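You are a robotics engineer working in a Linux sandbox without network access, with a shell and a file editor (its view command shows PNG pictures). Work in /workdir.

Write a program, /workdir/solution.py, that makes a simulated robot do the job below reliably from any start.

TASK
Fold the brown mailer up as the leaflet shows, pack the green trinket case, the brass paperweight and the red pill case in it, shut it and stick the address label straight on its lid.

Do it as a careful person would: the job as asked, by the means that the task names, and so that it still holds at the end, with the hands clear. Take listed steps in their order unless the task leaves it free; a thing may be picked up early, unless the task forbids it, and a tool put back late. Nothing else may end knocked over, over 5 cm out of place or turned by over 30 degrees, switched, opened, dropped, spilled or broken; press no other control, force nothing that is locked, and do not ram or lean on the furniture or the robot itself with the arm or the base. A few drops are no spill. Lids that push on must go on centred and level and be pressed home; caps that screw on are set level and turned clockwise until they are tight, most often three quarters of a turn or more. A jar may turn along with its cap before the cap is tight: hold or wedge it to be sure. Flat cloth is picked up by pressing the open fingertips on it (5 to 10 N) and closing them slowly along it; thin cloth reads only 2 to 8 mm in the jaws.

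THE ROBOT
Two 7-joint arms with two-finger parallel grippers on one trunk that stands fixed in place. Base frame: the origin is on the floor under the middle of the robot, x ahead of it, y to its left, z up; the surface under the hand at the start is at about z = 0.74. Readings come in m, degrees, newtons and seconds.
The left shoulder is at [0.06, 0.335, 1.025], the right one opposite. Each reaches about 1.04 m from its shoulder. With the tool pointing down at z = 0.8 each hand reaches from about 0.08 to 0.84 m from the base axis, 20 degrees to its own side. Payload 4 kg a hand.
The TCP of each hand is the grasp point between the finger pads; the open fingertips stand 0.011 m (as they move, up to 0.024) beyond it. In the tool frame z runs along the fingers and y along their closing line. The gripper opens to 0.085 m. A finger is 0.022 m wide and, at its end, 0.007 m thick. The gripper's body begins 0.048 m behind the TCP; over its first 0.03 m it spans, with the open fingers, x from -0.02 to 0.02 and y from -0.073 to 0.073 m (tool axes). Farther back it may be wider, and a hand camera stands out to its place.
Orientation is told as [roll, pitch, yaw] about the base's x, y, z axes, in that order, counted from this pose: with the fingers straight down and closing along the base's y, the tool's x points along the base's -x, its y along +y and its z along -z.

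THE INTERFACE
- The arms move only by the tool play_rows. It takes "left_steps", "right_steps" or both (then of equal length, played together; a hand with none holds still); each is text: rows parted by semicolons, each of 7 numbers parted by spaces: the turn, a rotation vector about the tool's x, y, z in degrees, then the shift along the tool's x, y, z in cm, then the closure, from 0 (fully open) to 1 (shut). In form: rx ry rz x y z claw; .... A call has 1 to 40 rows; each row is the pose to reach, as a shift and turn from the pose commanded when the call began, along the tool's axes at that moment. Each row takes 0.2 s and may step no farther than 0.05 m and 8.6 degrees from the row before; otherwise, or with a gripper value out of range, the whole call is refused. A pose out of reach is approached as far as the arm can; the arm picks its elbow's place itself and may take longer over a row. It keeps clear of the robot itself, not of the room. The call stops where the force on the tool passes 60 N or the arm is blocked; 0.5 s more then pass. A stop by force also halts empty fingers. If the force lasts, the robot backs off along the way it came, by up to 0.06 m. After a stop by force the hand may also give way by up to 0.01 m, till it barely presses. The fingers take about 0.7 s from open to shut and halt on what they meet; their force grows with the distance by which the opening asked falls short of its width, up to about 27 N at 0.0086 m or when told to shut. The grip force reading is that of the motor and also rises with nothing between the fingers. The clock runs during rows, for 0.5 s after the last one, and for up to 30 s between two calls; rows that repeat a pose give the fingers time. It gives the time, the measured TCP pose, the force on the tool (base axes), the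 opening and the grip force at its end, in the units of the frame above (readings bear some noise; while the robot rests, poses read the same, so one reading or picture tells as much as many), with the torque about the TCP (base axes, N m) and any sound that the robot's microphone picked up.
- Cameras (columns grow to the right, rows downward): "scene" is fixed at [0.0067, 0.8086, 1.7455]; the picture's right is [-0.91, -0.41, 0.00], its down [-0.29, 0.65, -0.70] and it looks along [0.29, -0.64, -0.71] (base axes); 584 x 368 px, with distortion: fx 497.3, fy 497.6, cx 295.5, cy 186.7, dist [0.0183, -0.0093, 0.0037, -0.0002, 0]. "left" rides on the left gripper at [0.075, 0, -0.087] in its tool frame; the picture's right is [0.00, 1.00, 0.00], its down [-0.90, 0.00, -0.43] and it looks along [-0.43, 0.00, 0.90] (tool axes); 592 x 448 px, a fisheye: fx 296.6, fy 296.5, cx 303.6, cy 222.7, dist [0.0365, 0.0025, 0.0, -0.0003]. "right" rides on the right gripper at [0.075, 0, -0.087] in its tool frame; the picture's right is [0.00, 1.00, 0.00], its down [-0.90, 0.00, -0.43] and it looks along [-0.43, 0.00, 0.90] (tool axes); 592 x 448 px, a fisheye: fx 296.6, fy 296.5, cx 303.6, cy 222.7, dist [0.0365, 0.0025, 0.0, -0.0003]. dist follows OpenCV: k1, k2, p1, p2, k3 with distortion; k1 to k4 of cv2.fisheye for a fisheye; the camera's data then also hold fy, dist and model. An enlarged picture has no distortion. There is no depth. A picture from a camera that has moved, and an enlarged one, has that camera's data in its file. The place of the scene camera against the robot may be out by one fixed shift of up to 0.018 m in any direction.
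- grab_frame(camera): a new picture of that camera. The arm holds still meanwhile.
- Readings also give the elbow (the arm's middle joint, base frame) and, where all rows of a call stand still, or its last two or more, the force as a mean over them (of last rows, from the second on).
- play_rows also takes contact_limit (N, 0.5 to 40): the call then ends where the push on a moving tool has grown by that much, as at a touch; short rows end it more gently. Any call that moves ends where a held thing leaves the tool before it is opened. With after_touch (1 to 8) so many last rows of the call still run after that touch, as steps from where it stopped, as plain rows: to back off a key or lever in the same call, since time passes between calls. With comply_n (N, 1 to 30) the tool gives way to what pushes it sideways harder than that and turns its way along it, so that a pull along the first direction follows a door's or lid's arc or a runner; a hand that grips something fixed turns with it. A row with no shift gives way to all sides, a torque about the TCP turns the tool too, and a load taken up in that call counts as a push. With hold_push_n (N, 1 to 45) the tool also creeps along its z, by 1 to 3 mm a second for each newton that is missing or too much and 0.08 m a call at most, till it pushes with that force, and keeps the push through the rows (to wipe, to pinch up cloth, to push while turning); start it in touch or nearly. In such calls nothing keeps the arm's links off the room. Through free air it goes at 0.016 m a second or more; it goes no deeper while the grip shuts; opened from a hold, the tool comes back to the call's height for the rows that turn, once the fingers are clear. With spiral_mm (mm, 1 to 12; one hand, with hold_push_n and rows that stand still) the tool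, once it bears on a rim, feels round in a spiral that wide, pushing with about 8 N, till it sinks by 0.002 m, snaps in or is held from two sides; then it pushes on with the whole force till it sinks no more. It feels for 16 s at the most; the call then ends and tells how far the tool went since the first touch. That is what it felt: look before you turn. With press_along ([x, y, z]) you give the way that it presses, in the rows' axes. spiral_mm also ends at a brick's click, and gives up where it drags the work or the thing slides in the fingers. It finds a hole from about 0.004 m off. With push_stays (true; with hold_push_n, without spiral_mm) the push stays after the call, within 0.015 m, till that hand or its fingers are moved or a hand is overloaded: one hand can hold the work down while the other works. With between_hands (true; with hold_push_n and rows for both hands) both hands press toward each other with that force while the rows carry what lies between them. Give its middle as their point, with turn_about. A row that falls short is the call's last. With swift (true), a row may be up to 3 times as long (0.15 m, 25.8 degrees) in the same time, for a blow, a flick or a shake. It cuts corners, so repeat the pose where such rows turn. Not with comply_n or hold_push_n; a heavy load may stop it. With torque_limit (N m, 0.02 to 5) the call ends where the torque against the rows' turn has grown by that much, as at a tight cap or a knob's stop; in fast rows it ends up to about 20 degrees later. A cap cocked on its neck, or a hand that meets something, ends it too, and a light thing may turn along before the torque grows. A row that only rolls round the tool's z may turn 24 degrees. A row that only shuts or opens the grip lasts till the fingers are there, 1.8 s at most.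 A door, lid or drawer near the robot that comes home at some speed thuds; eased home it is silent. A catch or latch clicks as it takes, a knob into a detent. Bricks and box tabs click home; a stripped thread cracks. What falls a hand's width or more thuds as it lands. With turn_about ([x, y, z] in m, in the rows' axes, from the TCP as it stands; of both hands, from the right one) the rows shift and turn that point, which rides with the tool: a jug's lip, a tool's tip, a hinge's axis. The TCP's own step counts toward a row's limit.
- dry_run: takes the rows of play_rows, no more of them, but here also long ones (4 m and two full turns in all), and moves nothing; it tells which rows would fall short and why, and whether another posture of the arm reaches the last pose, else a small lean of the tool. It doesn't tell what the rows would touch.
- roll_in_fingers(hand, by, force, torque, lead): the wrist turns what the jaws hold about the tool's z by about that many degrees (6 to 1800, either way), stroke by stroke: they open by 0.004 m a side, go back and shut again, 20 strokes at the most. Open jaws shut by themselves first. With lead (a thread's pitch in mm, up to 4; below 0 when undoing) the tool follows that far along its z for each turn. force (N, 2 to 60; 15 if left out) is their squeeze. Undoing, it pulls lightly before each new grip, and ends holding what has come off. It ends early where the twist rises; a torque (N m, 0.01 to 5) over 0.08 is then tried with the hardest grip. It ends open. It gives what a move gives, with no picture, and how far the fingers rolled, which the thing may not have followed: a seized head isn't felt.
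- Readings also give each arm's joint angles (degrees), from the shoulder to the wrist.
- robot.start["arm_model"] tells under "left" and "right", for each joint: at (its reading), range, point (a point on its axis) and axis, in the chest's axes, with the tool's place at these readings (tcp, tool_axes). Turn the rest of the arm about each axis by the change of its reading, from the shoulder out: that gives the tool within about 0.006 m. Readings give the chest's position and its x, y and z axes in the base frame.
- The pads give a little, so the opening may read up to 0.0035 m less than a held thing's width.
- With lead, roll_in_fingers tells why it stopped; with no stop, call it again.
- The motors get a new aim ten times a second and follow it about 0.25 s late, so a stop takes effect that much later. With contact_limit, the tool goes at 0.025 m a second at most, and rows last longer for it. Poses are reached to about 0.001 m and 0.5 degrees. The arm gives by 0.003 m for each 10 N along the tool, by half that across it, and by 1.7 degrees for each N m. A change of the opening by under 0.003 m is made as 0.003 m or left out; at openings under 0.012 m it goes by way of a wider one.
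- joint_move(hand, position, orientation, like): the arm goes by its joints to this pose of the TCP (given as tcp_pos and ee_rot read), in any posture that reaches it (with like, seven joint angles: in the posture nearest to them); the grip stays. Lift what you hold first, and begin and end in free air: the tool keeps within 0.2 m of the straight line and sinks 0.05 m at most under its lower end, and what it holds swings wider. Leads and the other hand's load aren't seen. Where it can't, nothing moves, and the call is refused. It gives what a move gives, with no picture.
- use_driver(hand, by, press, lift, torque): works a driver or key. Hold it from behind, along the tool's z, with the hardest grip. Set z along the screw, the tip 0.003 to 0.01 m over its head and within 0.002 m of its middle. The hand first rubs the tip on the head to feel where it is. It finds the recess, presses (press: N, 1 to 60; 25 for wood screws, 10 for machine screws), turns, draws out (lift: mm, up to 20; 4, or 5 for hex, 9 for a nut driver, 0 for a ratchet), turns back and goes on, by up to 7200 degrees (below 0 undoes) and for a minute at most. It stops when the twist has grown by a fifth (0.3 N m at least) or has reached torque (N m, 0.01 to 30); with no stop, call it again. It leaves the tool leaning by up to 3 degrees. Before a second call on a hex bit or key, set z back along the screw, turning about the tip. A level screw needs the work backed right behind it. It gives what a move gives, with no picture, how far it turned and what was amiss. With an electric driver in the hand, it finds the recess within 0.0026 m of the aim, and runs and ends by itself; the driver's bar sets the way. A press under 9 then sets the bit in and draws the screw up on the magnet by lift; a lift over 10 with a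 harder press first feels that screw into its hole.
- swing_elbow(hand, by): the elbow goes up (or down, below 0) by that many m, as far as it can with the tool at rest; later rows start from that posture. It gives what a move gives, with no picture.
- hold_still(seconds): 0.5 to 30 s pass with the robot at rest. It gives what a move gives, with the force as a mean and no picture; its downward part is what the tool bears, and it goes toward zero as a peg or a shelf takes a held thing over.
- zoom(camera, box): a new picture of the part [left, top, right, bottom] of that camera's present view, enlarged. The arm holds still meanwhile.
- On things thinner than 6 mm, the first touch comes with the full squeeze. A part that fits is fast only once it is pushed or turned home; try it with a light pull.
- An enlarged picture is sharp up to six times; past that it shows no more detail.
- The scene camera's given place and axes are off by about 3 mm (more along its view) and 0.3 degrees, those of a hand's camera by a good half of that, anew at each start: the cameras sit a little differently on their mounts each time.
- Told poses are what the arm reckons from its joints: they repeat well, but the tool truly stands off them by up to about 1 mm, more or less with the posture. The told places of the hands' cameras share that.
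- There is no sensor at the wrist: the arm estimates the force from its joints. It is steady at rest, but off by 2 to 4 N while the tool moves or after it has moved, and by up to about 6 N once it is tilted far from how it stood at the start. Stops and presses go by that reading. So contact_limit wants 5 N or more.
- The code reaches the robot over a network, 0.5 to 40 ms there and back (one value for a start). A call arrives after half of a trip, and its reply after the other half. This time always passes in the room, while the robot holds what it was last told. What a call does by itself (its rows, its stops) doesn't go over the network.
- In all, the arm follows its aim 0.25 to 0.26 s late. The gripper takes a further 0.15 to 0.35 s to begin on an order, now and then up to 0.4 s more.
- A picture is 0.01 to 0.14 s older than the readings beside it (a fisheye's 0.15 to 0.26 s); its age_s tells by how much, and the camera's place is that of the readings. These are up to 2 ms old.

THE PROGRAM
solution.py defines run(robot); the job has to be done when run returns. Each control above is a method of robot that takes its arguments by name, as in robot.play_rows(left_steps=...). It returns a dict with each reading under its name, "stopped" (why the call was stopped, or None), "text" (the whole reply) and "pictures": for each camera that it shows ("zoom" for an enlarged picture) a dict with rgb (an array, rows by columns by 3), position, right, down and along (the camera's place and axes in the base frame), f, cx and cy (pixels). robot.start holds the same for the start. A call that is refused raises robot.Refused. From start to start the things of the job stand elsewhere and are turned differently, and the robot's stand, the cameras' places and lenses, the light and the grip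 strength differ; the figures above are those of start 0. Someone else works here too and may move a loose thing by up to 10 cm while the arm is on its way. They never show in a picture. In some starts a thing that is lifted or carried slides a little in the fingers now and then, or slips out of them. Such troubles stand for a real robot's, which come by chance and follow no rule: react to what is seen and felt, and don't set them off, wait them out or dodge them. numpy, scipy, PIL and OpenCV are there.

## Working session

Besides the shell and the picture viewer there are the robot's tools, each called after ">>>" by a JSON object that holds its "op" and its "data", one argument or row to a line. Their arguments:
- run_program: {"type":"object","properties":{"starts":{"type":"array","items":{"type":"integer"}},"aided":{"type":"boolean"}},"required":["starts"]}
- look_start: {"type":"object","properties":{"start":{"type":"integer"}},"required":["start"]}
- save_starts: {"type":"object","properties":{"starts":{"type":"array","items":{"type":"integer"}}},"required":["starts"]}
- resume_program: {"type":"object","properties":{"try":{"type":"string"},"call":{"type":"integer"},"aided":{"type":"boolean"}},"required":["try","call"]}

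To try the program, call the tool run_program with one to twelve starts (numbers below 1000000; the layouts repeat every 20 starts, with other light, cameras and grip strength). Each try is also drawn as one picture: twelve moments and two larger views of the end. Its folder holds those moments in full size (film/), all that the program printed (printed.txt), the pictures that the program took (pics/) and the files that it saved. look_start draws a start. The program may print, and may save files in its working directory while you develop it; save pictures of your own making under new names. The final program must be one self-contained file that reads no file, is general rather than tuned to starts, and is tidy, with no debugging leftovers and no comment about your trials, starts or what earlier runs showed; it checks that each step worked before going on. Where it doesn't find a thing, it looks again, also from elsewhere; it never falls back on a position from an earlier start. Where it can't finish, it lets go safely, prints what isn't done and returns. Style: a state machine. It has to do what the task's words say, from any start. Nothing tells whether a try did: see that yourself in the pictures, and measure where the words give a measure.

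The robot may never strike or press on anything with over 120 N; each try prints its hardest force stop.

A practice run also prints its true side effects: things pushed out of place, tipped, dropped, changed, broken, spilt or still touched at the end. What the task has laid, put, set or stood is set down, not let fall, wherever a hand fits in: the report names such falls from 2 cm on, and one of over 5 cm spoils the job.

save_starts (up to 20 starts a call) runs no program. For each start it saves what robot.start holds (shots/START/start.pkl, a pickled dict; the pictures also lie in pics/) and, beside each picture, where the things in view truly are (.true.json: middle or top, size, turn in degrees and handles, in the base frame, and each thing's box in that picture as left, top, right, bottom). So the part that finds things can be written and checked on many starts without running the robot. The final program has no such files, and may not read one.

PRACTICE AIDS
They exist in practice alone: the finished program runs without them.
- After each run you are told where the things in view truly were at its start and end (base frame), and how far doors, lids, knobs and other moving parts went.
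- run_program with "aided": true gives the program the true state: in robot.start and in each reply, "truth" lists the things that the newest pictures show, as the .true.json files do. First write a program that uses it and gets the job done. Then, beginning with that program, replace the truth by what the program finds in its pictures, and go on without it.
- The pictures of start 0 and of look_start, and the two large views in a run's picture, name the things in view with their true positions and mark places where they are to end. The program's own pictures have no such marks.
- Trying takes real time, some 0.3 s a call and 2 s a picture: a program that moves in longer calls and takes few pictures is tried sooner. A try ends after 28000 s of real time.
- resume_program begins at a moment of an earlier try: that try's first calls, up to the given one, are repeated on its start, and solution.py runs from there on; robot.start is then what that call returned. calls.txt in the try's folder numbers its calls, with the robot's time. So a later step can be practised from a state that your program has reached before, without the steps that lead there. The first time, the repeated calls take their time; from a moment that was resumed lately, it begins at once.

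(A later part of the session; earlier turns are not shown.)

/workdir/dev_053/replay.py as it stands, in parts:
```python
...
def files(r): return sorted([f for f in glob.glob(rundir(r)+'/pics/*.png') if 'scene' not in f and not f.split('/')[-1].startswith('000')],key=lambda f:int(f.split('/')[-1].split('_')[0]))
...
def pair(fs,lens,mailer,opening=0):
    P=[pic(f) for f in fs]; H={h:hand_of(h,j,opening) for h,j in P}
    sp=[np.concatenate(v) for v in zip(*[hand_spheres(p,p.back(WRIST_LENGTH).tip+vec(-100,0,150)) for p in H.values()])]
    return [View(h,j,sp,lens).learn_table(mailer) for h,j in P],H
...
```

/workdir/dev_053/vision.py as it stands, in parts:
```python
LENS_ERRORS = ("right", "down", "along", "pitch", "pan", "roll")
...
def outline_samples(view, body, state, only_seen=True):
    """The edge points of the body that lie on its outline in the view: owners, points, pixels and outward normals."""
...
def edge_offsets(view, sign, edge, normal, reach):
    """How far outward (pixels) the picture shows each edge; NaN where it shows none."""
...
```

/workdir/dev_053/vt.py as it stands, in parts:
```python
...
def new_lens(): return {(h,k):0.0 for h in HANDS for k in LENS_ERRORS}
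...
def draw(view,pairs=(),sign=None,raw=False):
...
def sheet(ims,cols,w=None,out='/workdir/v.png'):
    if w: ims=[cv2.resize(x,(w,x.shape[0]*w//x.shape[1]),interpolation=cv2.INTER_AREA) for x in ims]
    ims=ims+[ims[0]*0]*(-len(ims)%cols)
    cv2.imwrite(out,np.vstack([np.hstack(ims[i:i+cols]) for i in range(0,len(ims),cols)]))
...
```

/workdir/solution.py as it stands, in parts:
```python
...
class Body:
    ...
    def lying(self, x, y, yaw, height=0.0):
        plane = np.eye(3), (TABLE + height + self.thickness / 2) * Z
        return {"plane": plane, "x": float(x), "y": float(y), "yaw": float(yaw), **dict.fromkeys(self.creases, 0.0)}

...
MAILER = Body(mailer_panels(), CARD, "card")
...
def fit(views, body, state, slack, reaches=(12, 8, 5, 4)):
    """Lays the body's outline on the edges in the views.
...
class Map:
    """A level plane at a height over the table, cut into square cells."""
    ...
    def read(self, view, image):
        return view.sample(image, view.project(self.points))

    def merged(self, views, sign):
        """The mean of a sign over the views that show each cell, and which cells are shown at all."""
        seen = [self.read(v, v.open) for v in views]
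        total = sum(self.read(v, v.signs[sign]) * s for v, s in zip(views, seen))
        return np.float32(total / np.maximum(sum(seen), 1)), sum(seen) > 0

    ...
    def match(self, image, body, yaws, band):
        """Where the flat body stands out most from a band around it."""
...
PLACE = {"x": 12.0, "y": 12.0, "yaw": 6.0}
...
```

```bash
cd /workdir; ls runs/054_start155/pics | head -40; cat dev/surv.py; cat dev/replay.py; sed -n 420,900p solution.py
```

```text
000_left.json
000_left.png
000_right.json
000_right.png
000_scene.json
000_scene.png
003_left.json
003_left.png
004_right.json
004_right.png
008_left.json
008_left.png
009_right.json
009_right.png
015_left.json
015_left.png
016_right.json
016_right.png
020_left.json
020_left.png
021_right.json
021_right.png
027_left.json
027_left.png
028_right.json
028_right.png
032_left.json
032_left.png
033_right.json
033_right.png
039_left.json
039_left.png
040_right.json
040_right.png
044_left.json
044_left.png
045_right.json
045_right.png
051_left.json
051_left.png
"""surv.py RUN... : replays the survey and shows the table that the planner believed"""
exec(open('/workdir/dev/replay.py').read())
def table_of(r):
    F=files(r); lens=new_lens(); V=sum((pair(F[i:i+2],lens,None,85)[0] for i in (0,2,4)),[])
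    b=find_blank(V[:2]); errors={n:2.5 if n[1] in LENS_ERRORS[:3] else 0.3 for n in lens}
    b,m,_=fit([v.learn_table(b) for v in V],MAILER,b,{**PLACE,**errors})
    label,edge=find_label(V[:2]+V[-2:]),find_table_edge(V)
    return V,b,Table(edge or 200.,frame_of(label),find_leaflet(V,frame_of(label).point(0,60,0)))
def plan_of(T,b):
    p=[frame_of(b)]
    for s in STAGES: p.append(T.workplace(p[-1],s))
    return [(round(q.origin[0]),round(q.origin[1]),round(q.yaw)) for q in p]
if __name__=='__main__':
  ims=[]
  for r in sys.argv[1:]:
    V,b,T=table_of(r); L=T.leaflet
    print(r,'edge %.0f'%T.edge,'label',np.round(T.label.origin[:2]),round(T.label.yaw),'leaflet n',len(L),'xmin',L[:,0].min(initial=9999),plan_of(T,b))
    plane=Map((560,-640),(960,560),4)
    for v in V:
        im=np.uint8(plane.read(v,v.rgb) if hasattr(v,'rgb') else np.dstack([np.clip(plane.read(v,v.signs['paper']),0,1)*255]*3)).copy()
        im[plane.read(v,v.open)==0]=(60,0,0)
        for q in find_leaflet([v],T.label.point(0,60,0)): cv2.circle(im,tuple(np.int32((q[:2]-plane.low)/4)),0,(0,0,255))
        ims.append(im[::-1])
  cv2.imwrite('/workdir/v.png',cv2.resize(np.hstack(ims),None,fx=1.3,fy=1.3))
"""views from the pictures of a final-build try"""
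exec(open('/workdir/dev/vt.py').read())
import json
def mount():
    S=pickle.load(open('/workdir/shots/0/start.pkl','rb')); r=R(); r.start=S; a=Arms(r); out={}
    for h in HANDS:
        p=S['pictures'][h]; t=a.measured(h); C=np.column_stack([unit(p[k]) for k in ('right','down','along')])
        out[h]=(t.axes.T@C, t.axes.T@(1000*np.array(p['position'])-t.tcp))
    return out
MOUNT=mount()
def files(r): return sorted([f for f in glob.glob(rundir(r)+'/pics/*.png') if 'scene' not in f and not f.split('/')[-1].startswith('000')],key=lambda f:int(f.split('/')[-1].split('_')[0]))
def pic(f):
    j=json.load(open(f[:-3]+'json')); j['rgb']=cv2.imread(f)[...,::-1]; return f[:-4].split('_')[-1],j
def hand_of(h,j,opening=0):
    C=np.column_stack([unit(j[k]) for k in ('right','down','along')]); A=C@MOUNT[h][0].T
    A=Rotation.from_matrix(A).as_matrix()
    return Pose(1000*np.array(j['position'])-A@MOUNT[h][1]+A[:,2]*finger_reach(opening),A,opening)
def pair(fs,lens,mailer,opening=0):
    P=[pic(f) for f in fs]; H={h:hand_of(h,j,opening) for h,j in P}
    sp=[np.concatenate(v) for v in zip(*[hand_spheres(p,p.back(WRIST_LENGTH).tip+vec(-100,0,150)) for p in H.values()])]
    return [View(h,j,sp,lens).learn_table(mailer) for h,j in P],H
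def survey(r):
    F=files(r); lens=new_lens(); V=sum((pair(F[i:i+2],lens,None,85)[0] for i in (0,2,4)),[])
    b=find_blank(V[:2]); errors={n:2.5 if n[1] in LENS_ERRORS[:3] else 0.3 for n in lens}
    b,m,_=fit([v.learn_table(b) for v in V],MAILER,b,{**PLACE,**errors}); return lens,b,m
def shut(x,y,yaw):
    s=MAILER.lying(x,y,yaw); s.update({n:90.0 for n in MAILER.creases}); return s
    def unhidden(self, centres, radii):
        mask = np.zeros(self.colour.shape[:2], np.uint8)
        cv2.circle(mask, tuple(int(v) for v in self.middle), int(1.03 * self.focal[0]), 1, -1)
        place = self.camera()[0]
        for centre, radius in zip(centres, radii):
            distance = np.linalg.norm(centre - place)
            ray = (centre - place) / distance
            spread = math.asin(min(1.0, radius / distance))
            if distance > 1.15 * radius and math.acos(ray @ self.told_axes[:, 2]) - spread < 1.1:
                axes = aim(ray, self.told_axes[:, 0] + 0.01 * Z)
                rim = ray * math.cos(spread) + np.array(circle(math.sin(spread))) @ axes[:, :2].T
                cv2.fillPoly(mask, [np.int32(self.project(place + rim))], 0)
        return mask

    @staticmethod
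    def sample(image, pixels):
        flat = np.asarray(pixels, np.float32).reshape(-1, 2)
        padded = np.resize(flat, (len(flat) // 1000 + 1, 1000, 2))
        values = cv2.remap(image, padded, None, cv2.INTER_LINEAR)
        return values.reshape(-1, *image.shape[2:])[:len(flat)].reshape(pixels.shape[:-1] + image.shape[2:])

    def outline(self, body, state):
        """The pixels that the body would cover."""
        mask = np.zeros_like(self.open)
        rings = body.rings(state)
        pixels = np.int32(np.round(16 * self.project(np.vstack(rings))))
        for polygon in np.split(pixels, np.cumsum([len(r) for r in rings[:-1]])):
            cv2.fillPoly(mask, [polygon], 1, shift=4)
        return mask

    def learn_table(self, mailer=None):
        """Notes the table's colour, and from it what looks like card, paper or a thing to pack."""
        ground = np.stack(np.meshgrid(np.arange(385, 735, 8.0), np.arange(-640, 400, 8.0), [TABLE]), -1).reshape(-1, 3)
        pixels = self.project(ground)
        free = self.open
        if mailer is not None:
            free = free & (1 - cv2.dilate(self.outline(MAILER, mailer), np.ones((9, 9))))
        seen = self.sample(free, pixels) > 0
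        if seen.sum() < 40:
            self.open[:] = 0
            seen[:] = True
        colour = self.colour - np.float32(np.median(self.sample(self.colour, pixels[seen]), 0))
        redness, yellowness, light = cv2.split(colour)
        tint = np.hypot(redness, yellowness - np.clip(yellowness, 0, 0.07))
        self.relative = colour
        self.signs = {"card": np.clip((yellowness - 0.5 * redness) / 0.065, -0.5, 1.6),
                      "paper": np.clip((light - yellowness) / 0.7, -0.5, 1.6),
                      "item": np.clip(np.maximum(tint / 0.13, (light - 0.2) / 0.4), 0, 1.2)}
        return self


def outline_samples(view, body, state, only_seen=True):
    """The edge points of the body that lie on its outline in the view: owners, points, pixels and outward normals."""
    def pixels(points):
        return view.project(body.carry(state, points, body.owner))

    middle = pixels(body.points)
    along = pixels(body.points + body.tangents) - middle
    normal = along[:, ::-1] * (1, -1) / (np.linalg.norm(along, axis=1)[:, None] + 1e-9)
    normal *= np.sign(np.sum(normal * (pixels(body.points + np.cross(body.tangents, Z)) - middle), 1))[:, None]
    face = np.sign(np.sum(normal * (pixels(body.points + Z) - middle), 1))
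    points = body.points + np.outer(face * body.thickness / 2, Z)
    edge = pixels(points)
    cover = view.outline(body, state)
    keep = np.linalg.norm(along, axis=1) > 0.25
    for start, step, covered in ((edge, 2, 0), (edge, 5, 0), (middle, -3, 1)):
        keep &= view.sample(cover, start + step * normal) == covered
        if only_seen:
            keep &= view.sample(view.open, start + 2 * step * normal) > 0
    return body.owner[keep], points[keep], edge[keep], normal[keep]


def edge_offsets(view, sign, edge, normal, reach):
    """How far outward (pixels) the picture shows each edge; NaN where it shows none."""
    steps = np.arange(-reach - 3, reach + 4)
    beside = (normal[:, ::-1] * (1, -1))[:, None, None] * vec(-2, 0, 2)[:, None]
    grid = edge[:, None, None] + normal[:, None, None] * steps[:, None, None] + beside

    def sides(image):
        windows = np.lib.stride_tricks.sliding_window_view(view.sample(image, grid).mean(2), 7, axis=1)
        return windows[..., :3] @ vec(0.3, 0.35, 0.35), windows[..., 4:] @ vec(0.35, 0.35, 0.3)

    inside, outside = sides(view.signs[sign])
    drop = 0.55 * (inside - outside) + 0.75 * np.tanh(np.abs(np.subtract(*sides(view.relative[..., 2]))) / 0.25)
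    usable = (inside > 0.25) & (inside > outside) & (view.sample(view.open, grid[:, 3:-3, 1]) > 0)
    merit = np.minimum(drop, 1.0) * usable * (1 - 0.4 * (steps[3:-3] / reach) ** 2) + 0.05 * drop
    best = np.clip(merit.argmax(1), 1, 2 * reach - 1)
    rows = np.arange(len(edge))
    before, peak, after = (drop[rows, best + k] for k in (-1, 0, 1))
    fine = np.clip((after - before) / np.maximum(2 * (2 * peak - before - after), 1e-3), -1, 1)
    return np.where((peak > 0.4) & usable[rows, best], best - reach + fine, np.nan)


def fit(views, body, state, slack, reaches=(12, 8, 5, 4)):
    """Lays the body's outline on the edges in the views.

    `slack` tells for each free entry of the state, or of the cameras' errors, how far off it may be.
    Returns the new state, the share of the outline that matches, and how far off each entry may still be.
    """
    names, spread = list(slack), np.array(list(slack.values()), float)
    state = {**state, **views[0].lens}
    prior = np.array([state[n] for n in names])
    matched, doubt = 0.0, spread
    for reach in reaches:
        slopes, errors, total = [np.zeros((0, len(names)))], [np.zeros(0)], 0
        for view in views:
            owner, points, edge, normal = outline_samples(view, body, state)
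            if len(edge) < 4:
                continue
            offset = edge_offsets(view, body.sign, edge, normal, reach)
            world = body.carry(state, points, owner)
            scale = np.hypot(0.7, 0.7 * view.focal[0] / np.linalg.norm(world - view.told_place, axis=1))
            base = view.project(world, state)
            columns = []
            for name in names:
                nudged = {**state, name: state[name] + 0.1}
                moved = world if name in view.lens else body.carry(nudged, points, owner)
                columns.append(np.sum((view.project(moved, nudged) - base) * normal, 1) / 0.1)
            found = np.isfinite(offset)
            slopes.append((np.column_stack(columns) / scale[:, None])[found])
            errors.append(((offset + np.sum((edge - base) * normal, 1)) / scale)[found])
            total += len(edge)
        slopes, errors = np.vstack(slopes), np.concatenate(errors)
        now = np.array([state[n] for n in names])
        step = np.zeros(len(names))
        for width in (reach, reach / 2, reach / 4, 1.0):
            weight = 0.25 / (1 + ((errors - slopes @ step) / max(width, 1.0)) ** 2)
            information = slopes.T @ (slopes * weight[:, None]) + np.diag(spread ** -2)
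            step = np.linalg.solve(information, slopes.T @ (weight * errors) + (prior - now) / spread ** 2)
        state.update(zip(names, (now + step).tolist()))
        views[0].lens.update({n: state[n] for n in names if n in views[0].lens})
        matched = np.sum(np.abs(errors - slopes @ step) < 2) / max(total, 12)
        doubt = np.sqrt(np.diag(np.linalg.inv(information)))
    return {n: v for n, v in state.items() if n not in views[0].lens}, matched, dict(zip(names, doubt))


class Map:
    """A level plane at a height over the table, cut into square cells."""

    def __init__(self, low, high, cell, height=0.0):
        self.low, self.cell = np.array(low, float), cell
        xs, ys = (np.arange(a, b, cell, dtype=float) for a, b in zip(low, high))
        self.points = np.stack(np.meshgrid(xs, ys, [TABLE + height]), -1)[:, :, 0]

    def read(self, view, image):
        return view.sample(image, view.project(self.points))

    def merged(self, views, sign):
        """The mean of a sign over the views that show each cell, and which cells are shown at all."""
        seen = [self.read(v, v.open) for v in views]
        total = sum(self.read(v, v.signs[sign]) * s for v, s in zip(views, seen))
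        return np.float32(total / np.maximum(sum(seen), 1)), sum(seen) > 0

    def place(self, cell):
        return self.low + self.cell * np.asarray(cell, float)

    def footprint(self, body, x, y, yaw):
        cells = [np.int32(np.round((ring[:, :2] - self.low) / self.cell)) for ring in body.rings(body.lying(x, y, yaw))]
        return cv2.fillPoly(np.zeros(self.points.shape[:2], np.uint8), cells, 1)

    def match(self, image, body, yaws, band):
        """Where the flat body stands out most from a band around it."""
        size = int((np.linalg.norm(body.points, axis=1).max() + band) / self.cell) + 2
        kernel = cv2.getStructuringElement(cv2.MORPH_ELLIPSE, (2 * round(band / self.cell) + 1,) * 2)
        padded = cv2.copyMakeBorder(image, *[size] * 4, cv2.BORDER_CONSTANT)
        best = (-np.inf,)
        for yaw in yaws:
            mask = np.zeros((2 * size + 1,) * 2, np.float32)
            for ring in body.rings(body.lying(0, 0, yaw)):
                cv2.fillPoly(mask, [np.int32(np.round(ring[:, :2] / self.cell + size))], 1)
            inner, outer = mask - cv2.erode(mask, kernel), cv2.dilate(mask, kernel) - mask
            template = inner / inner.sum() - outer / outer.sum()
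            _, score, _, cell = cv2.minMaxLoc(cv2.matchTemplate(padded, template, cv2.TM_CCORR))
            best = max(best, (score, *self.place(cell), yaw))
        return best[1:]


PLACE = {"x": 12.0, "y": 12.0, "yaw": 6.0}
SAG = {"z": 3.0, "pitch": 8.0, "roll": 8.0}


def find_blank(views):
    plane = Map((130, -640), (950, 560), 4)
    image, seen = plane.merged(views, "card")
    x, y, yaw = plane.match(np.float32(np.where(seen, np.clip(image, 0, 1), 0.3)), MAILER, range(-180, 180, 4), 14)
    state, matched, _ = fit(views, MAILER, MAILER.lying(x, y, yaw), PLACE)
    return state if matched > 0.6 else None


def swept(views, state, creases):
    """The state in which the creases, turned alike, cover the most card and the least of anything else."""
    gains = [np.float32((2 * np.clip(v.signs["card"], 0, 1) - 1) * v.open) for v in views]

    def merit(trial):
        covered = sum(cv2.sumElems(cv2.bitwise_and(g, g, mask=v.outline(MAILER, trial)))[0]
                      for v, g in zip(views, gains))
        return covered - 3 * abs(trial[creases[0]] - state[creases[0]])

    lowest = 0 if "wall" in creases[0] else -60
    return max([state] + [{**state, **dict.fromkeys(creases, float(a))} for a in range(lowest, 125, 5)], key=merit)


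def shifted(views, state, reach, step):
    """The place nearby at which the mailer's outline agrees best with the views."""
    shifts = np.stack(np.meshgrid(*[np.arange(-reach, reach + 1, step, dtype=float)] * 2, [0.0]), -1).reshape(-1, 3)
    best = (-np.inf, 0.0, 0.0, 0.0)
    probes = []
    for view in views:
        owner, points, edge, normal = (v[::3] for v in outline_samples(view, MAILER, state, False))
        if len(edge):
            distance = np.linalg.norm(MAILER.carry(state, points, owner) - view.told_place, axis=1)
            gap = normal * (0.6 * step * view.focal[0] / distance)[:, None]
            probes.append((view, owner, points, gap, np.float32(np.clip(view.signs["card"], 0, 1))))
    for yaw in state["yaw"] + np.arange(-reach, reach + 1, step) / 3:
        score = np.zeros(len(shifts))
        for view, owner, points, gap, card in probes:
            pixels = view.project(MAILER.carry({**state, "yaw": yaw}, points, owner) + shifts[:, None])
            seen = view.sample(view.open, pixels - gap) * view.sample(view.open, pixels + gap)
            score += np.sum(seen * (view.sample(card, pixels - gap) - view.sample(card, pixels + gap)), 1)
        best = max(best, (score.max(), *shifts[score.argmax(), :2], yaw))
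    return {**state, "x": state["x"] + best[1], "y": state["y"] + best[2], "yaw": best[3]}


def track_mailer(views, state, unsure):
    """Follows the mailer from its last state; `unsure` lists the groups of creases that may have changed much."""
    best = None, 0.0
    for searches in ((), ((24, 8),), ((120, 15), (16, 8))):
        guess = state
        for reach, step in searches:
            guess = shifted(views, guess, reach, step)
        for creases in unsure:
            guess = swept(views, guess, creases)
        bent = {n: 4.0 for n in MAILER.creases if guess[n] % 90}
        guess, matched, doubt = fit(views, MAILER, guess, {**PLACE, **bent})
        if matched > best[1] and max(doubt[n] for n in PLACE) < 2:
            best = guess, matched
        if best[1] > 0.8:
            break
    return best


def find_label(views, low=(220, -60), high=(780, 560)):
    """The label that waits on its dispenser, with its free end toward the robot."""
    plane = Map(low, high, 3, LABEL_HEIGHT)
    found = []
    for view in views:
        image, seen = plane.merged([view], "paper")
        image = cv2.morphologyEx(np.clip(image, 0, 1), cv2.MORPH_CLOSE, np.ones((3, 3)))
        x, y, yaw = plane.match(np.float32(np.where(seen, image, 0.4)), LABEL, range(-170, -5, 6), 9)
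        state, matched, doubt = fit([view], LABEL, LABEL.lying(x, y, yaw, LABEL_HEIGHT), PLACE, (6, 4, 4))
        if matched > 0.7 and max(doubt.values()) < 2.5:
            found.append((doubt["yaw"] / matched ** 2, state))
    return min(found, key=lambda f: f[0])[1] if found else None


def find_table_edge(views):
    plane = Map((150, -560), (450, 380), 3)
    steps = []
    for view in views:
        warmth = plane.read(view, view.relative[..., 0] + view.relative[..., 1])
        seen = plane.read(view, view.open) > 0
        step = np.clip(warmth[:, 3:] - warmth[:, :-3], -0.3, 0.3)
        steps.append(np.where(seen[:, 3:] & seen[:, :-3], step, 0))
    profile = np.vstack(steps).mean(0)
    return plane.place((profile.argmax() + 1.5, 0))[0] if profile.max() > 0.04 else None


def find_leaflet(views, dispenser):
    """Points of the table that the white leaflet stands on or hides; a patch that other views deny is glare."""
    plane = Map((560, -640), (960, 560), 8)
    apart = np.linalg.norm(plane.points - dispenser, axis=2) > 130
    seen = [apart & (plane.read(v, v.open) > 0) for v in views]
    white = [shown & (plane.read(v, v.signs["paper"]) > 0.7) & (plane.read(v, v.relative)[..., :2].sum(2) < -0.12)
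             for v, shown in zip(views, seen)]
    support = (sum(white) - 1) - 0.12 * (sum(seen) - 1)
    points = []
    for mask in white:
        count, parts, sizes, _ = cv2.connectedComponentsWithStats(np.uint8(mask))
        large = [i for i in range(1, count) if sizes[i, cv2.CC_STAT_AREA] * plane.cell ** 2 > 5000]
        points.append(plane.points[np.isin(parts, [i for i in large if support[parts == i].sum() >= 0])])
    return np.vstack(points)


def touching_items(patch, plane, eye):
    """The outlines of the items that make up a patch, if it is one of two or three items."""
    cells = cv2.findNonZero(patch)
    slant = (plane.place(cells.mean((0, 1))) - eye[:2]) / (eye[2] - TABLE) * ITEM_HEIGHT / 2 / plane.cell
    flanks = cv2.line(np.zeros((41, 41), np.uint8), *(tuple(np.int32(np.round(20 + k * slant))) for k in (-1, 1)), 1)
    patch = cv2.erode(patch, flanks)
    area, pieces = patch.sum() * plane.cell ** 2, []
    if area < 2400 or (np.sort(cv2.minAreaRect(cv2.findNonZero(patch))[1]) * plane.cell < (58, 84)).all():
        return []
    for name in (GREEN, BRASS, BRASS) if area > 3400 else (BRASS, BRASS):
        place = plane.match(np.float32(patch), ITEM_BODY[name], range(0, 180, 3 if name == GREEN else 180), 6)
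        piece = plane.footprint(ITEM_BODY[name], *place)
        if patch[piece > 0].mean() > (0.85 if name == GREEN else 0.65):
            patch[piece > 0] = 0
            pieces += cv2.findContours(piece, cv2.RETR_EXTERNAL, cv2.CHAIN_APPROX_NONE)[0]
    return pieces if len(pieces) > 1 and patch.sum() * plane.cell ** 2 < 0.2 * area else []


def outlines(mask, doubtful, plane, eye):
    """The outline of each patch of the mask, or of the items in it where several touch each other."""
    for contour in cv2.findContours(mask, cv2.RETR_EXTERNAL, cv2.CHAIN_APPROX_NONE)[0]:
        pieces = []
        if 2900 < cv2.contourArea(contour) * plane.cell ** 2 < 9000:
            patch = cv2.drawContours(np.zeros_like(mask), [contour], 0, 1, -1)
            if doubtful[patch > 0].mean() < 0.6 and patch.sum() == patch[1:-1, 1:-1].sum():
                pieces = touching_items(patch, plane, eye)
        yield from pieces or [contour]


def find_blobs(view, plane):
    """Small things that stand out from table and card, each with the name that its colour tells, if any."""
    item, paper = plane.read(view, view.signs["item"]), plane.read(view, view.signs["paper"])
    mask = cv2.morphologyEx(np.uint8(item > 0.7), cv2.MORPH_CLOSE, np.ones((3, 3)))
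    colour, seen = plane.read(view, view.relative), plane.read(view, view.open) > 0
    blobs = []
    for contour in outlines(mask, ~seen | (paper > 0.7), plane, view.told_place):
        hull = cv2.convexHull(contour)
        centre, sides, angle = cv2.minAreaRect(hull)
        width, length = sorted((np.array(sides) + 0.8) * plane.cell)
        if not (30 < width < 68 and length < 100 and cv2.contourArea(contour) > 0.6 * cv2.contourArea(hull)):
            continue
        inside = cv2.fillConvexPoly(np.zeros_like(mask), hull, 1)
        rim, around = (cv2.dilate(inside, np.ones((size, size))) > inside for size in (3, 13))
        if not seen[rim].all() or np.mean(paper[around] > 0.7) > 0.25 or np.mean(item[inside > 0] > 1.1) < 0.06:
            continue
        redness, yellowness, light = np.median(colour[(inside & mask) > 0], 0)
        if length > 68 and redness < -0.12 and (yellowness > 0 or length > 1.55 * width):
            name = GREEN
        elif redness > 0.05 and yellowness < 0.09:
            name = RED
        elif yellowness > 0.14 and redness < 0.06 and width < 50:
            name = BRASS
        elif light > 0.1 and 36 < width < 54 and length < 64:
            name = None
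        else:
            continue
        blobs.append((name, Frame((*plane.place(centre), TABLE), angle + 90 * (sides[0] > sides[1]))))
    return blobs


def find_items(views, known, wanted):
    """The things to pack that the views show whole.

    One that glares is told by where it was last, or by being the only round one of the `wanted` that is still missing.
    """
    plane = Map((220, -760), (860, 200), 1.5, ITEM_HEIGHT / 2)
    blobs = [(np.linalg.norm(place.origin - view.told_place), name, place)
             for view in views for name, place in find_blobs(view, plane)]
    blobs.sort(key=lambda blob: -blob[0])
    found = {name: place for _, name, place in blobs if name}
    for _, name, place in blobs:
        if name is None:
            near = [n for n, p in {**known, **found}.items() if np.linalg.norm(p.origin - place.origin) < 25]
            names = near or [n for n in (BRASS, RED) if n in wanted and n not in found]
            name = names[0] if len(names) == 1 and GREEN not in names else None
        if name:
            found[name] = place
    return found


def find_inside(view, box, name, packed):
    """Where the item lies in the open box, beside the `packed` ones; places are in the box's own frame.

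    The pill case is carried in over the paperweight, so it is also sought on top of that, by its colour.
    """
    for below, enough in ((0.0, 0.7), (ITEM_HEIGHT, 0.45))[:2 if name == RED else 1]:
        plane = Map(box.origin[:2] - 130, box.origin[:2] + 130, 2, below + ITEM_HEIGHT)
        image = np.clip(plane.read(view, view.signs["item"]), 0, 1)
        image *= clearance(box, [INSIDE], plane.points).reshape(image.shape) < 0
        if below:
            redness, yellowness, _ = cv2.split(plane.read(view, view.relative))
            image *= (redness > 0.05) & (yellowness < 0.09)
        else:
            for other, place in packed.items():
                taken = plane.footprint(ITEM_BODY[other], *box.point(place.origin)[:2], box.yaw + place.yaw)
                image[cv2.dilate(taken, np.ones((5, 5))) > 0] *= 0.4
        x, y, yaw = plane.match(image, ITEM_BODY[name], range(0, 180, 10 if name == GREEN else 180), 10)
        if image[plane.footprint(ITEM_BODY[name], x, y, yaw) > 0].mean() > enough:
            return Frame(box.local(vec(x, y, TABLE + below)), yaw - box.yaw)
    return None


# Rectangles (left, front, right, back) in the mailer's frame. For each stage of the folding: what the card covers,
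# what card and hands sweep below the height of the dispenser, and the place that suits both arms best.
STAGES = {
    "flat": ([(-228, -60, 228, 60), (-153, -115, 153, 115), (-141, 115, 141, 218), (-88, 218, 88, 276)],
             [(-250, -120, 250, 70), (-165, 60, 165, 230), (-100, 200, 285, 285)], (470, -60)),
    "left side": ([(-228, -60, 228, 60), (-153, -115, 153, 115)],
                  [(-368, -95, 300, 85), (-290, -240, 290, 175)], (515, -90)),
    "right side": ([(-110, -62, 228, 62)], [(-165, -180, 360, 175)], (520, -70))}
ITEM_ROOM = [(-260, -150, 250, 125), (100, -15, 305, 60), (-150, 100, 225, 280)]


def between(start, goal, count):
    turned = wrap(goal.yaw - start.yaw)
    return [Frame(start.origin + k * (goal.origin - start.origin), start.yaw + k * turned)
            for k in np.linspace(0, 1, count)]


def room_for_items(frames, points):
    return np.min([clearance(f, ITEM_ROOM, points) for f in frames], 0)


def room_for_fingers(name, frame, other, place):
    """How far the other item lies from the fingers that open round the named one along the frame's x."""
    reach = ITEM_SIZE[name][0] / 2 + 23
    return clearance(frame, [(-reach, -12, reach, 12)], place.origin + ITEM_BODY[other].points @ place.axes.T).min()


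class Table:
    """What stands round the work and must be left as it is."""

    def __init__(self, edge, label, leaflet):
        self.edge, self.label, self.leaflet = edge, label, leaflet

    def dispenser(self, with_label):
        """Points round the dispenser's foot, and round the label that juts out over it."""
        front = -LABEL_LENGTH / 2 if with_label else 10
        return np.array([self.label.point(x, y, 0) for x in (-42, 0, 42) for y in np.linspace(front, 138, 6)])

    def workplace(self, start, stage):
        """Where to slide the mailer so that both arms reach it and nothing stands in their way."""
        area, room, (best_x, best_y) = STAGES[stage]
        leaflet = self.leaflet[self.leaflet[:, 0] < self.leaflet[:, 0].min(initial=np.inf) + 70][::3]
        foot, tall = np.vstack([self.dispenser(False), leaflet]), np.vstack([self.dispenser(True), leaflet])
        had = min(12.0, clearance(start, area, foot).min())

        def cost(place):
            x, y = place.origin[:2]
            over = place.point(15, -HALF_DEPTH - WALL, 0)[0] - self.edge
            if over < -25 or (stage == "flat" and -8 < over < 28):
                return np.inf
            reach = np.linalg.norm((place.point(28, 0, 0) - SHOULDER["left"])[:2])
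            return (0.5 * abs(x - best_x) + 5 * max(0, best_x - 25 - x)
                    + 0.3 * abs(y - best_y) + 5 * max(0, reach - 690)
                    + (max(0, best_y - 35 - y) if stage == "right side" else 0) + abs(place.yaw + 87) ** 2 / 3
                    + 6 * max(0, -clearance(place, room, tall).min()) + (0 if place is start else 20))

        places = [Frame((x, y, TABLE), yaw)
                  for yaw in (-94, -87, -80) for y in range(-280, 41, 10) for x in range(400, 561, 10)]
        for place in sorted([start] + places, key=cost):
            on_the_way = between(start, place, 8)
            if cost(place) < np.inf and all(clearance(f, area, foot).min() >= had - 3 for f in on_the_way):
                return place
        return None

    def parking(self, item, others, frames):
        """The nearest spot at which the item is clear of the others, and of the mailer in all the frames."""
        spots = Map((max(self.edge + 70, 340), -670), (680, -200), 10).points.reshape(-1, 3)
        reach = np.linalg.norm((spots - SHOULDER["right"])[:, :2], axis=1)
        cost = np.linalg.norm(spots - item.origin, axis=1) + 20 * np.maximum(0, 55 - room_for_items(frames, spots))
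        cost += 5 * np.maximum(0, np.abs(reach - 520) - 110)
        for points, distance in ((np.reshape([o.origin for o in others], (-1, 3)), 110), (self.leaflet, 130)):
            nearest = np.linalg.norm(spots[:, None] - points, axis=2).min(1, initial=np.inf)
            cost += 20 * np.maximum(0, distance - nearest)
        return spots[cost.argmin()]

    def grip_frame(self, name, item, others, card, tilts):
        """How the right hand takes an item: a frame whose x is the closing line, and the hand's tilt."""
        options = []
        for yaw in item.yaw + np.arange(0, 360, 180 if name == GREEN else 10):
            for tilt in tilts:
                frame = Frame(item.origin, yaw)
                pose = frame.pose(item_grip(tilt))
                inward, wrist = inwardness("right", pose), np.linalg.norm(wrist_offset("right", pose))
                cost = 0.2 * abs(inward - 25) + 3 * max(0, -inward) + abs(tilt - tilts[0])
                cost += 3 * max(0, NEAREST_WRIST - wrist, wrist - 715)
                cost += sum(6 * max(0, 6 - room_for_fingers(name, frame, *other)) for other in others.items())
                cost += 2 * max(0, 10 - clearance(frame, [(-60, -70, 60, 20)], self.leaflet).min(initial=10))
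                centres, radii = hand_spheres(pose.opened(ITEM_SIZE[name][0] + 20), pose.back(WRIST_LENGTH).tip)
                cost += 4 * (radii - np.linalg.norm(card[:, None] - centres, axis=2)).max(initial=0)
                options.append((cost, len(options), frame, tilt))
        return min(options)[2:]


def leaning(side, lean, camera=-Y):
    """Axes of a hand that leans out to its side by `lean`."""
    return aim(-vec(side * sin(lean), 0, cos(lean)), camera)
```

```bash
cd /workdir && cat dev/vt.py; cat > /tmp/a1.py <<'E'
exec(open('/workdir/dev/replay.py').read())
F=files('054_start155'); print(F[:6])
ims=[cv2.imread(f) for f in F[:4]]
lens=new_lens(); V=pair(F[:2],lens,None,85)[0]
plane = Map((130, -640), (950, 560), 4)
image, seen = plane.merged(V, "card")
x, y, yaw = plane.match(np.float32(np.where(seen, np.clip(image, 0, 1), 0.3)), MAILER, range(-180, 180, 4), 14)
print(x,y,yaw)
print(fit(V, MAILER, MAILER.lying(x, y, yaw), PLACE)[1:])
print(fit(V, MAILER, MAILER.lying(482, 16, -90), PLACE)[1:])
s=[cv2.cvtColor(np.uint8(np.clip(v.signs['card'],0,1)*255*(0.3+0.7*v.open)),cv2.COLOR_GRAY2BGR) for v in V]
cv2.imwrite('/workdir/v.png',np.vstack([np.hstack(ims[:2]),np.hstack(s)]))
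E
python3 /tmp/a1.py; grep -n "def survey" -A48 solution.py
```

```text
"""vision test helpers"""
import sys, time, pickle, glob
sys.path.insert(0,'/workdir/dev')
exec(''.join(open('/workdir/dev/%s.py' % n).read() for n in ('motion','shapes','vision','plan','job','dbg')))
class R: pass
def new_lens(): return {(h,k):0.0 for h in HANDS for k in LENS_ERRORS}
def spheres_of(reading):
    r=R(); r.start=reading; a=Arms(r)
    return [np.concatenate(v) for v in zip(*[hand_spheres(a.measured(h),1000*np.array(reading[h+'_elbow'])) for h in HANDS])]
def rundir(r): return sorted(glob.glob('/workdir/runs/%s*'%r))[0] if '_' not in r else '/workdir/runs/%s_start%s'%tuple(r.split('_'))
def record(r,k): return loads(pickle.load(open('%s/look_%03d.pkl'%(rundir(r),k),'rb')))
def views_of(L,lens=None):
    sp=spheres_of(L['reading'])
    return [View(h,{**p,'rgb':cv2.imdecode(p['rgb'],1)},sp,L['lens'] if lens is None else lens).learn_table(L['mailer']) for h,p in zip(L['hands'],L['pics'])]
def true_state(L,base=None):
    T=L['T']; s=dict(base or L['mailer'] or MAILER.lying(0,0,0)); m=T.get('brown mailer')
    if m: s.update(x=m['centre'][0]*1000,y=m['centre'][1]*1000,yaw=m['yaw'])
    for n in MAILER.creases:
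        t=T.get('brown mailer '+TRUE_NAME.get(n,n))
        if t: s[n]=t['now']
    return s
def draw(view,pairs=(),sign=None,raw=False):
    c=view.colour; g=c[...,2]; im=np.clip(np.exp(np.stack([g-c[...,1],g,g+c[...,0]],-1))-4,0,255)
    if sign: im=np.repeat(np.clip(view.signs[sign]*120+60,0,255)[...,None],3,2)
    im[view.open==0]*=np.array([1,.55,.55]); im=np.ascontiguousarray(im.astype(np.uint8))
    for body,state in pairs:
        if state is None: continue
        if raw:
            for r in body.rings(state): cv2.polylines(im,[np.int32(view.project(r)*16)],True,(255,255,0),1,cv2.LINE_AA,4)
        o,p,e,n=outline_samples(view,body,state)
        if not len(e): continue
        d=edge_offsets(view,body.sign,e,n,4)
        for q,k in zip(e,d): cv2.circle(im,tuple(np.int32(q*16)),22,(0,255,0) if abs(k)<2 else (0,0,255),-1,cv2.LINE_AA,4)
    return im
def sheet(ims,cols,w=None,out='/workdir/v.png'):
    if w: ims=[cv2.resize(x,(w,x.shape[0]*w//x.shape[1]),interpolation=cv2.INTER_AREA) for x in ims]
    ims=ims+[ims[0]*0]*(-len(ims)%cols)
    cv2.imwrite(out,np.vstack([np.hstack(ims[i:i+cols]) for i in range(0,len(ims),cols)]))
def err(s,t,period=360):
    if s is None: return 'None'
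    return '%.0f,%.0f'%(s['x']-1000*t['centre'][0],s['y']-1000*t['centre'][1])+(',%.1f'%wrap(s['yaw']-t['yaw'],period) if period else '')
def view_ok(v,p): return v.sample(v.open,v.project(p+np.pad(np.array(circle(48)),((0,0),(0,1))))).all()
[]
1084:    def survey(self):
1085-        self.untwist(100)
1086-        views = self.look_from_above(430, 220, 340, 10)
1087-        blank = find_blank(views)
1088-        if blank is None:
1089-            views += self.look_from_above(520, 260, 330, 40)
1090-            blank = find_blank(views)
1091-        if blank is None:
1092-            raise Trouble("the flat mailer is not in sight")
1093-        for inward in (10, 95):
1094-            views += self.look_from_above(min(max(blank["x"] + 90, 470), 610), 185, 200, inward, blank["y"])
1095-        errors = {name: 2.5 if name[1] in LENS_ERRORS[:3] else 0.3 for name in self.lens}
1096-        self.lens.update(dict.fromkeys(self.lens, 0.0))
1097-        blank, matched, _ = fit([v.learn_table(blank) for v in views], MAILER, blank, {**PLACE, **errors})
1098-        label, edge = find_label(views[:2] + views[-2:]), find_table_edge(views)
1099-        if matched < 0.8 or label is None:
1100-            raise Trouble("the mailer and the label are not both in sight")
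1101-        self.mailer, self.box = blank, frame_of(blank)
1102-        self.table = Table(200.0 if edge is None else edge, frame_of(label),
1103-                           find_leaflet(views, frame_of(label).point(0, 60, 0)))
1104-        self.items = find_items(views, {}, ITEM_SIZE)
1105-
1106-    def sight_items(self):
1107-        """Notes the items that the right hand sees on the table, and returns them."""
1108-        wanted = [n for n in ITEM_SIZE if n not in self.items and n not in self.packed]
1109-        found = find_items(self.views(["right"]), {**self.lost, **self.items}, wanted)
1110-        found = {n: p for n, p in found.items()
1111-                 if n not in self.packed and clearance(self.box, [INSIDE], p.origin)[0] > 0}
1112-        self.items.update(found)
1113-        self.lost = {n: p for n, p in self.lost.items() if n not in found}
1114-        return found
1115-
1116-    def seek_item(self, name):
1117-        """Looks for the item from more and more places, first where it was last."""
1118-        if name in self.items:
1119-            self.lost[name] = self.items.pop(name)
1120-        spots = [vec(x, y, TABLE + 300) for x, y in ((500, -400), (620, -250), (430, -520), (560, -560), (430, -250))]
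1121-        if name in self.lost:
1122-            spots = [self.lost[name].origin + shift for shift in (vec(25, 0, 130), vec(60, -70, 210))] + spots
1123-        for spot in spots:
1124-            self.world_travel({"right": self.roomy(oriented("right", spot, -Z, 20, 70))})
1125-            if name in self.sight_items():
1126-                return
1127-        raise Trouble("the %s is not in sight" % name)
1128-
1129-    def look_inside(self, name):
1130-        """Looks down into the box, and notes the item as packed if it lies there."""
1131-        self.travel({"right": Pose(vec(20, -20, 135), leaning(1, 8), 60)})
1132-        self.look()Traceback (most recent call last):
  File "/tmp/a1.py", line 7, in <module>
    x, y, yaw = plane.match(np.float32(np.where(seen, np.clip(image, 0, 1), 0.3)), MAILER, range(-180, 180, 4), 14)
                ~~~~~~~~~~~^^^^^^^^^^^^^^^^^^^^^^^^^^^^^^^^^^^^^^^^^^^^^^^^^^^^^^^^^^^^^^^^^^^^^^^^^^^^^^^^^^^^^^^^
  File "<string>", line 584, in match
cv2.error: OpenCV(4.12.0) :-1: error: (-5:Bad argument) in function 'copyMakeBorder'
> Overload resolution failed:
>  - src is not a numpy array, neither a scalar
>  - Expected Ptr<cv::UMat> for argument 'src'
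```

View /workdir/v.png

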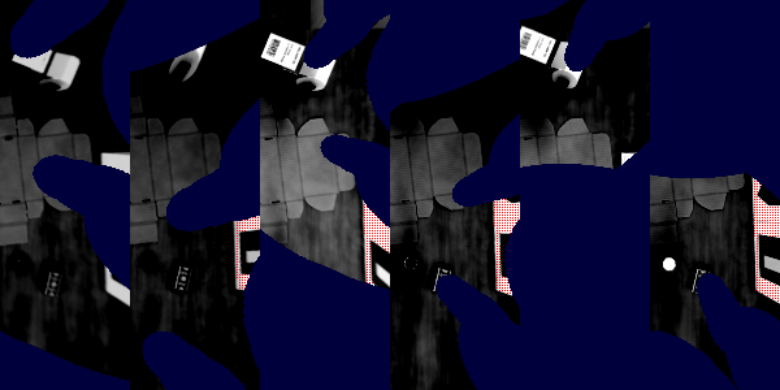

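```bash
cd /workdir && sed -i "s/054_start155/054_155/" /tmp/a1.py && python3 /tmp/a1.py
```

```text
['/workdir/runs/054_start155/pics/003_left.png', '/workdir/runs/054_start155/pics/004_right.png', '/workdir/runs/054_start155/pics/008_left.png', '/workdir/runs/054_start155/pics/009_right.png', '/workdir/runs/054_start155/pics/015_left.png', '/workdir/runs/054_start155/pics/016_right.png']
482.0 20.0 -92
(np.float64(0.5306122448979592), {'x': np.float64(0.32510053861070287), 'y': np.float64(0.41327115256424196), 'yaw': np.float64(0.12118941019906104)})
(np.float64(0.5315682281059063), {'x': np.float64(0.3232052292426301), 'y': np.float64(0.4145082543039162), 'yaw': np.float64(0.12091663863124087)})
```

View /workdir/v.png

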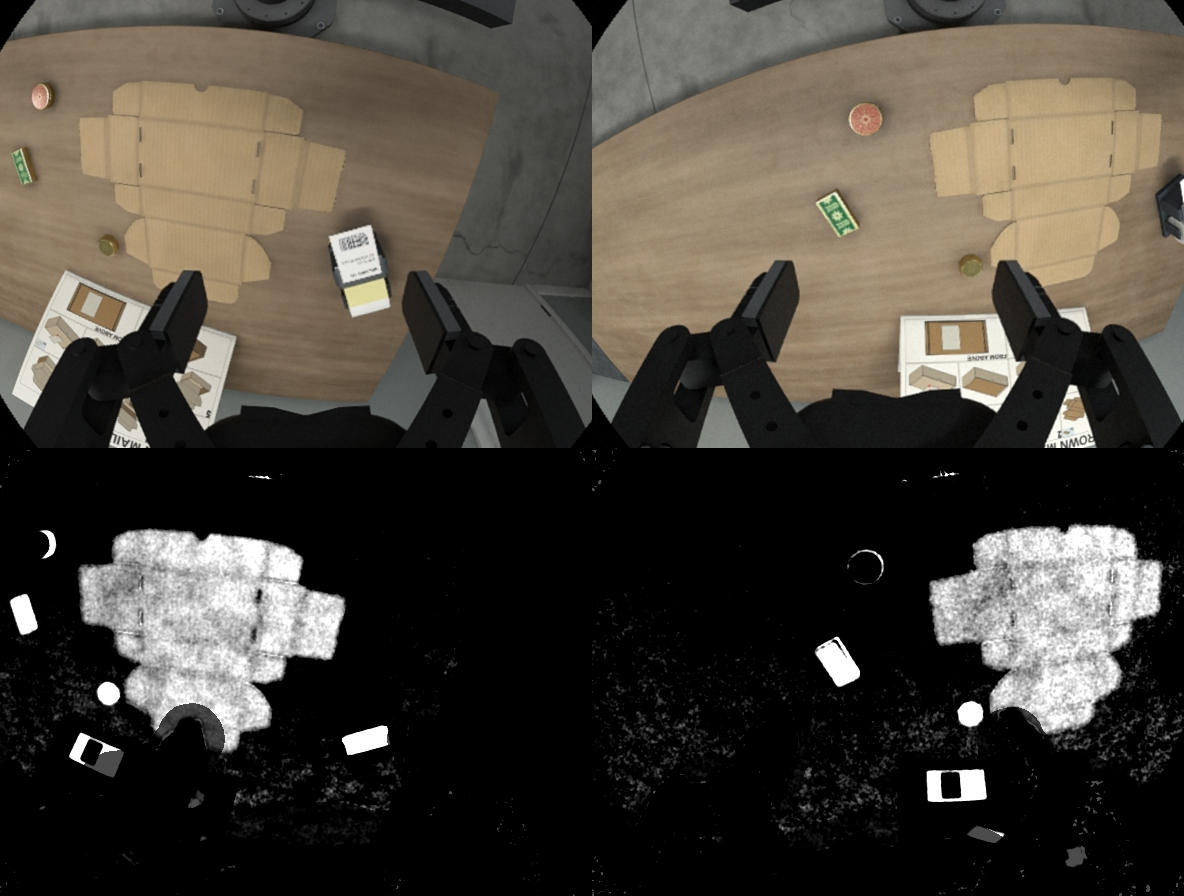

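```bash
cd /workdir && cat > /tmp/a2.py <<'E'
exec(open('/workdir/dev/replay.py').read())
F=files('054_155')
lens=new_lens(); V=pair(F[:2],lens,None,85)[0]
t=MAILER.lying(482, 16, -90)
for v in V:
    s,m,d=fit([v],MAILER,t,PLACE); print(v.hand,[round(s[k],1) for k in PLACE],m)
    o,p,e,n=outline_samples(v,MAILER,s); off=edge_offsets(v,'card',e,n,4); print(' found',np.isfinite(off).mean())
s,m,d=fit(V,MAILER,t,PLACE)
ims=[draw(v,[(MAILER,s)]) for v in V]
errors={n:2.5 if n[1] in LENS_ERRORS[:3] else 0.3 for n in lens}
s,m,d=fit(V,MAILER,t,{**PLACE,**errors}); print('free lens',m,[round(s[k],1) for k in PLACE],{k:round(x,2) for k,x in lens.items()})
ims+=[draw(v,[(MAILER,s)]) for v in V]
sheet([i[:,:,::-1].copy()[:,:,::-1].copy() for i in ims],2)
E
python3 /tmp/a2.py
```

```text
left [483.2, 18.1, -90.4] 0.9878542510121457
 found 0.9959514170040485
right [477.4, 12.7, -90.4] 0.9385245901639344
 found 0.9959183673469387
free lens 0.9878542510121457 [481.0, 16.8, -90.4] {('left', 'right'): -0.31, ('left', 'down'): -1.18, ('left', 'along'): 0.06, ('left', 'pitch'): 0.13, ('left', 'pan'): -0.09, ('left', 'roll'): -0.0, ('right', 'right'): 0.62, ('right', 'down'): 1.65, ('right', 'along'): -1.35, ('right', 'pitch'): -0.18, ('right', 'pan'): 0.24, ('right', 'roll'): 0.19}
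```

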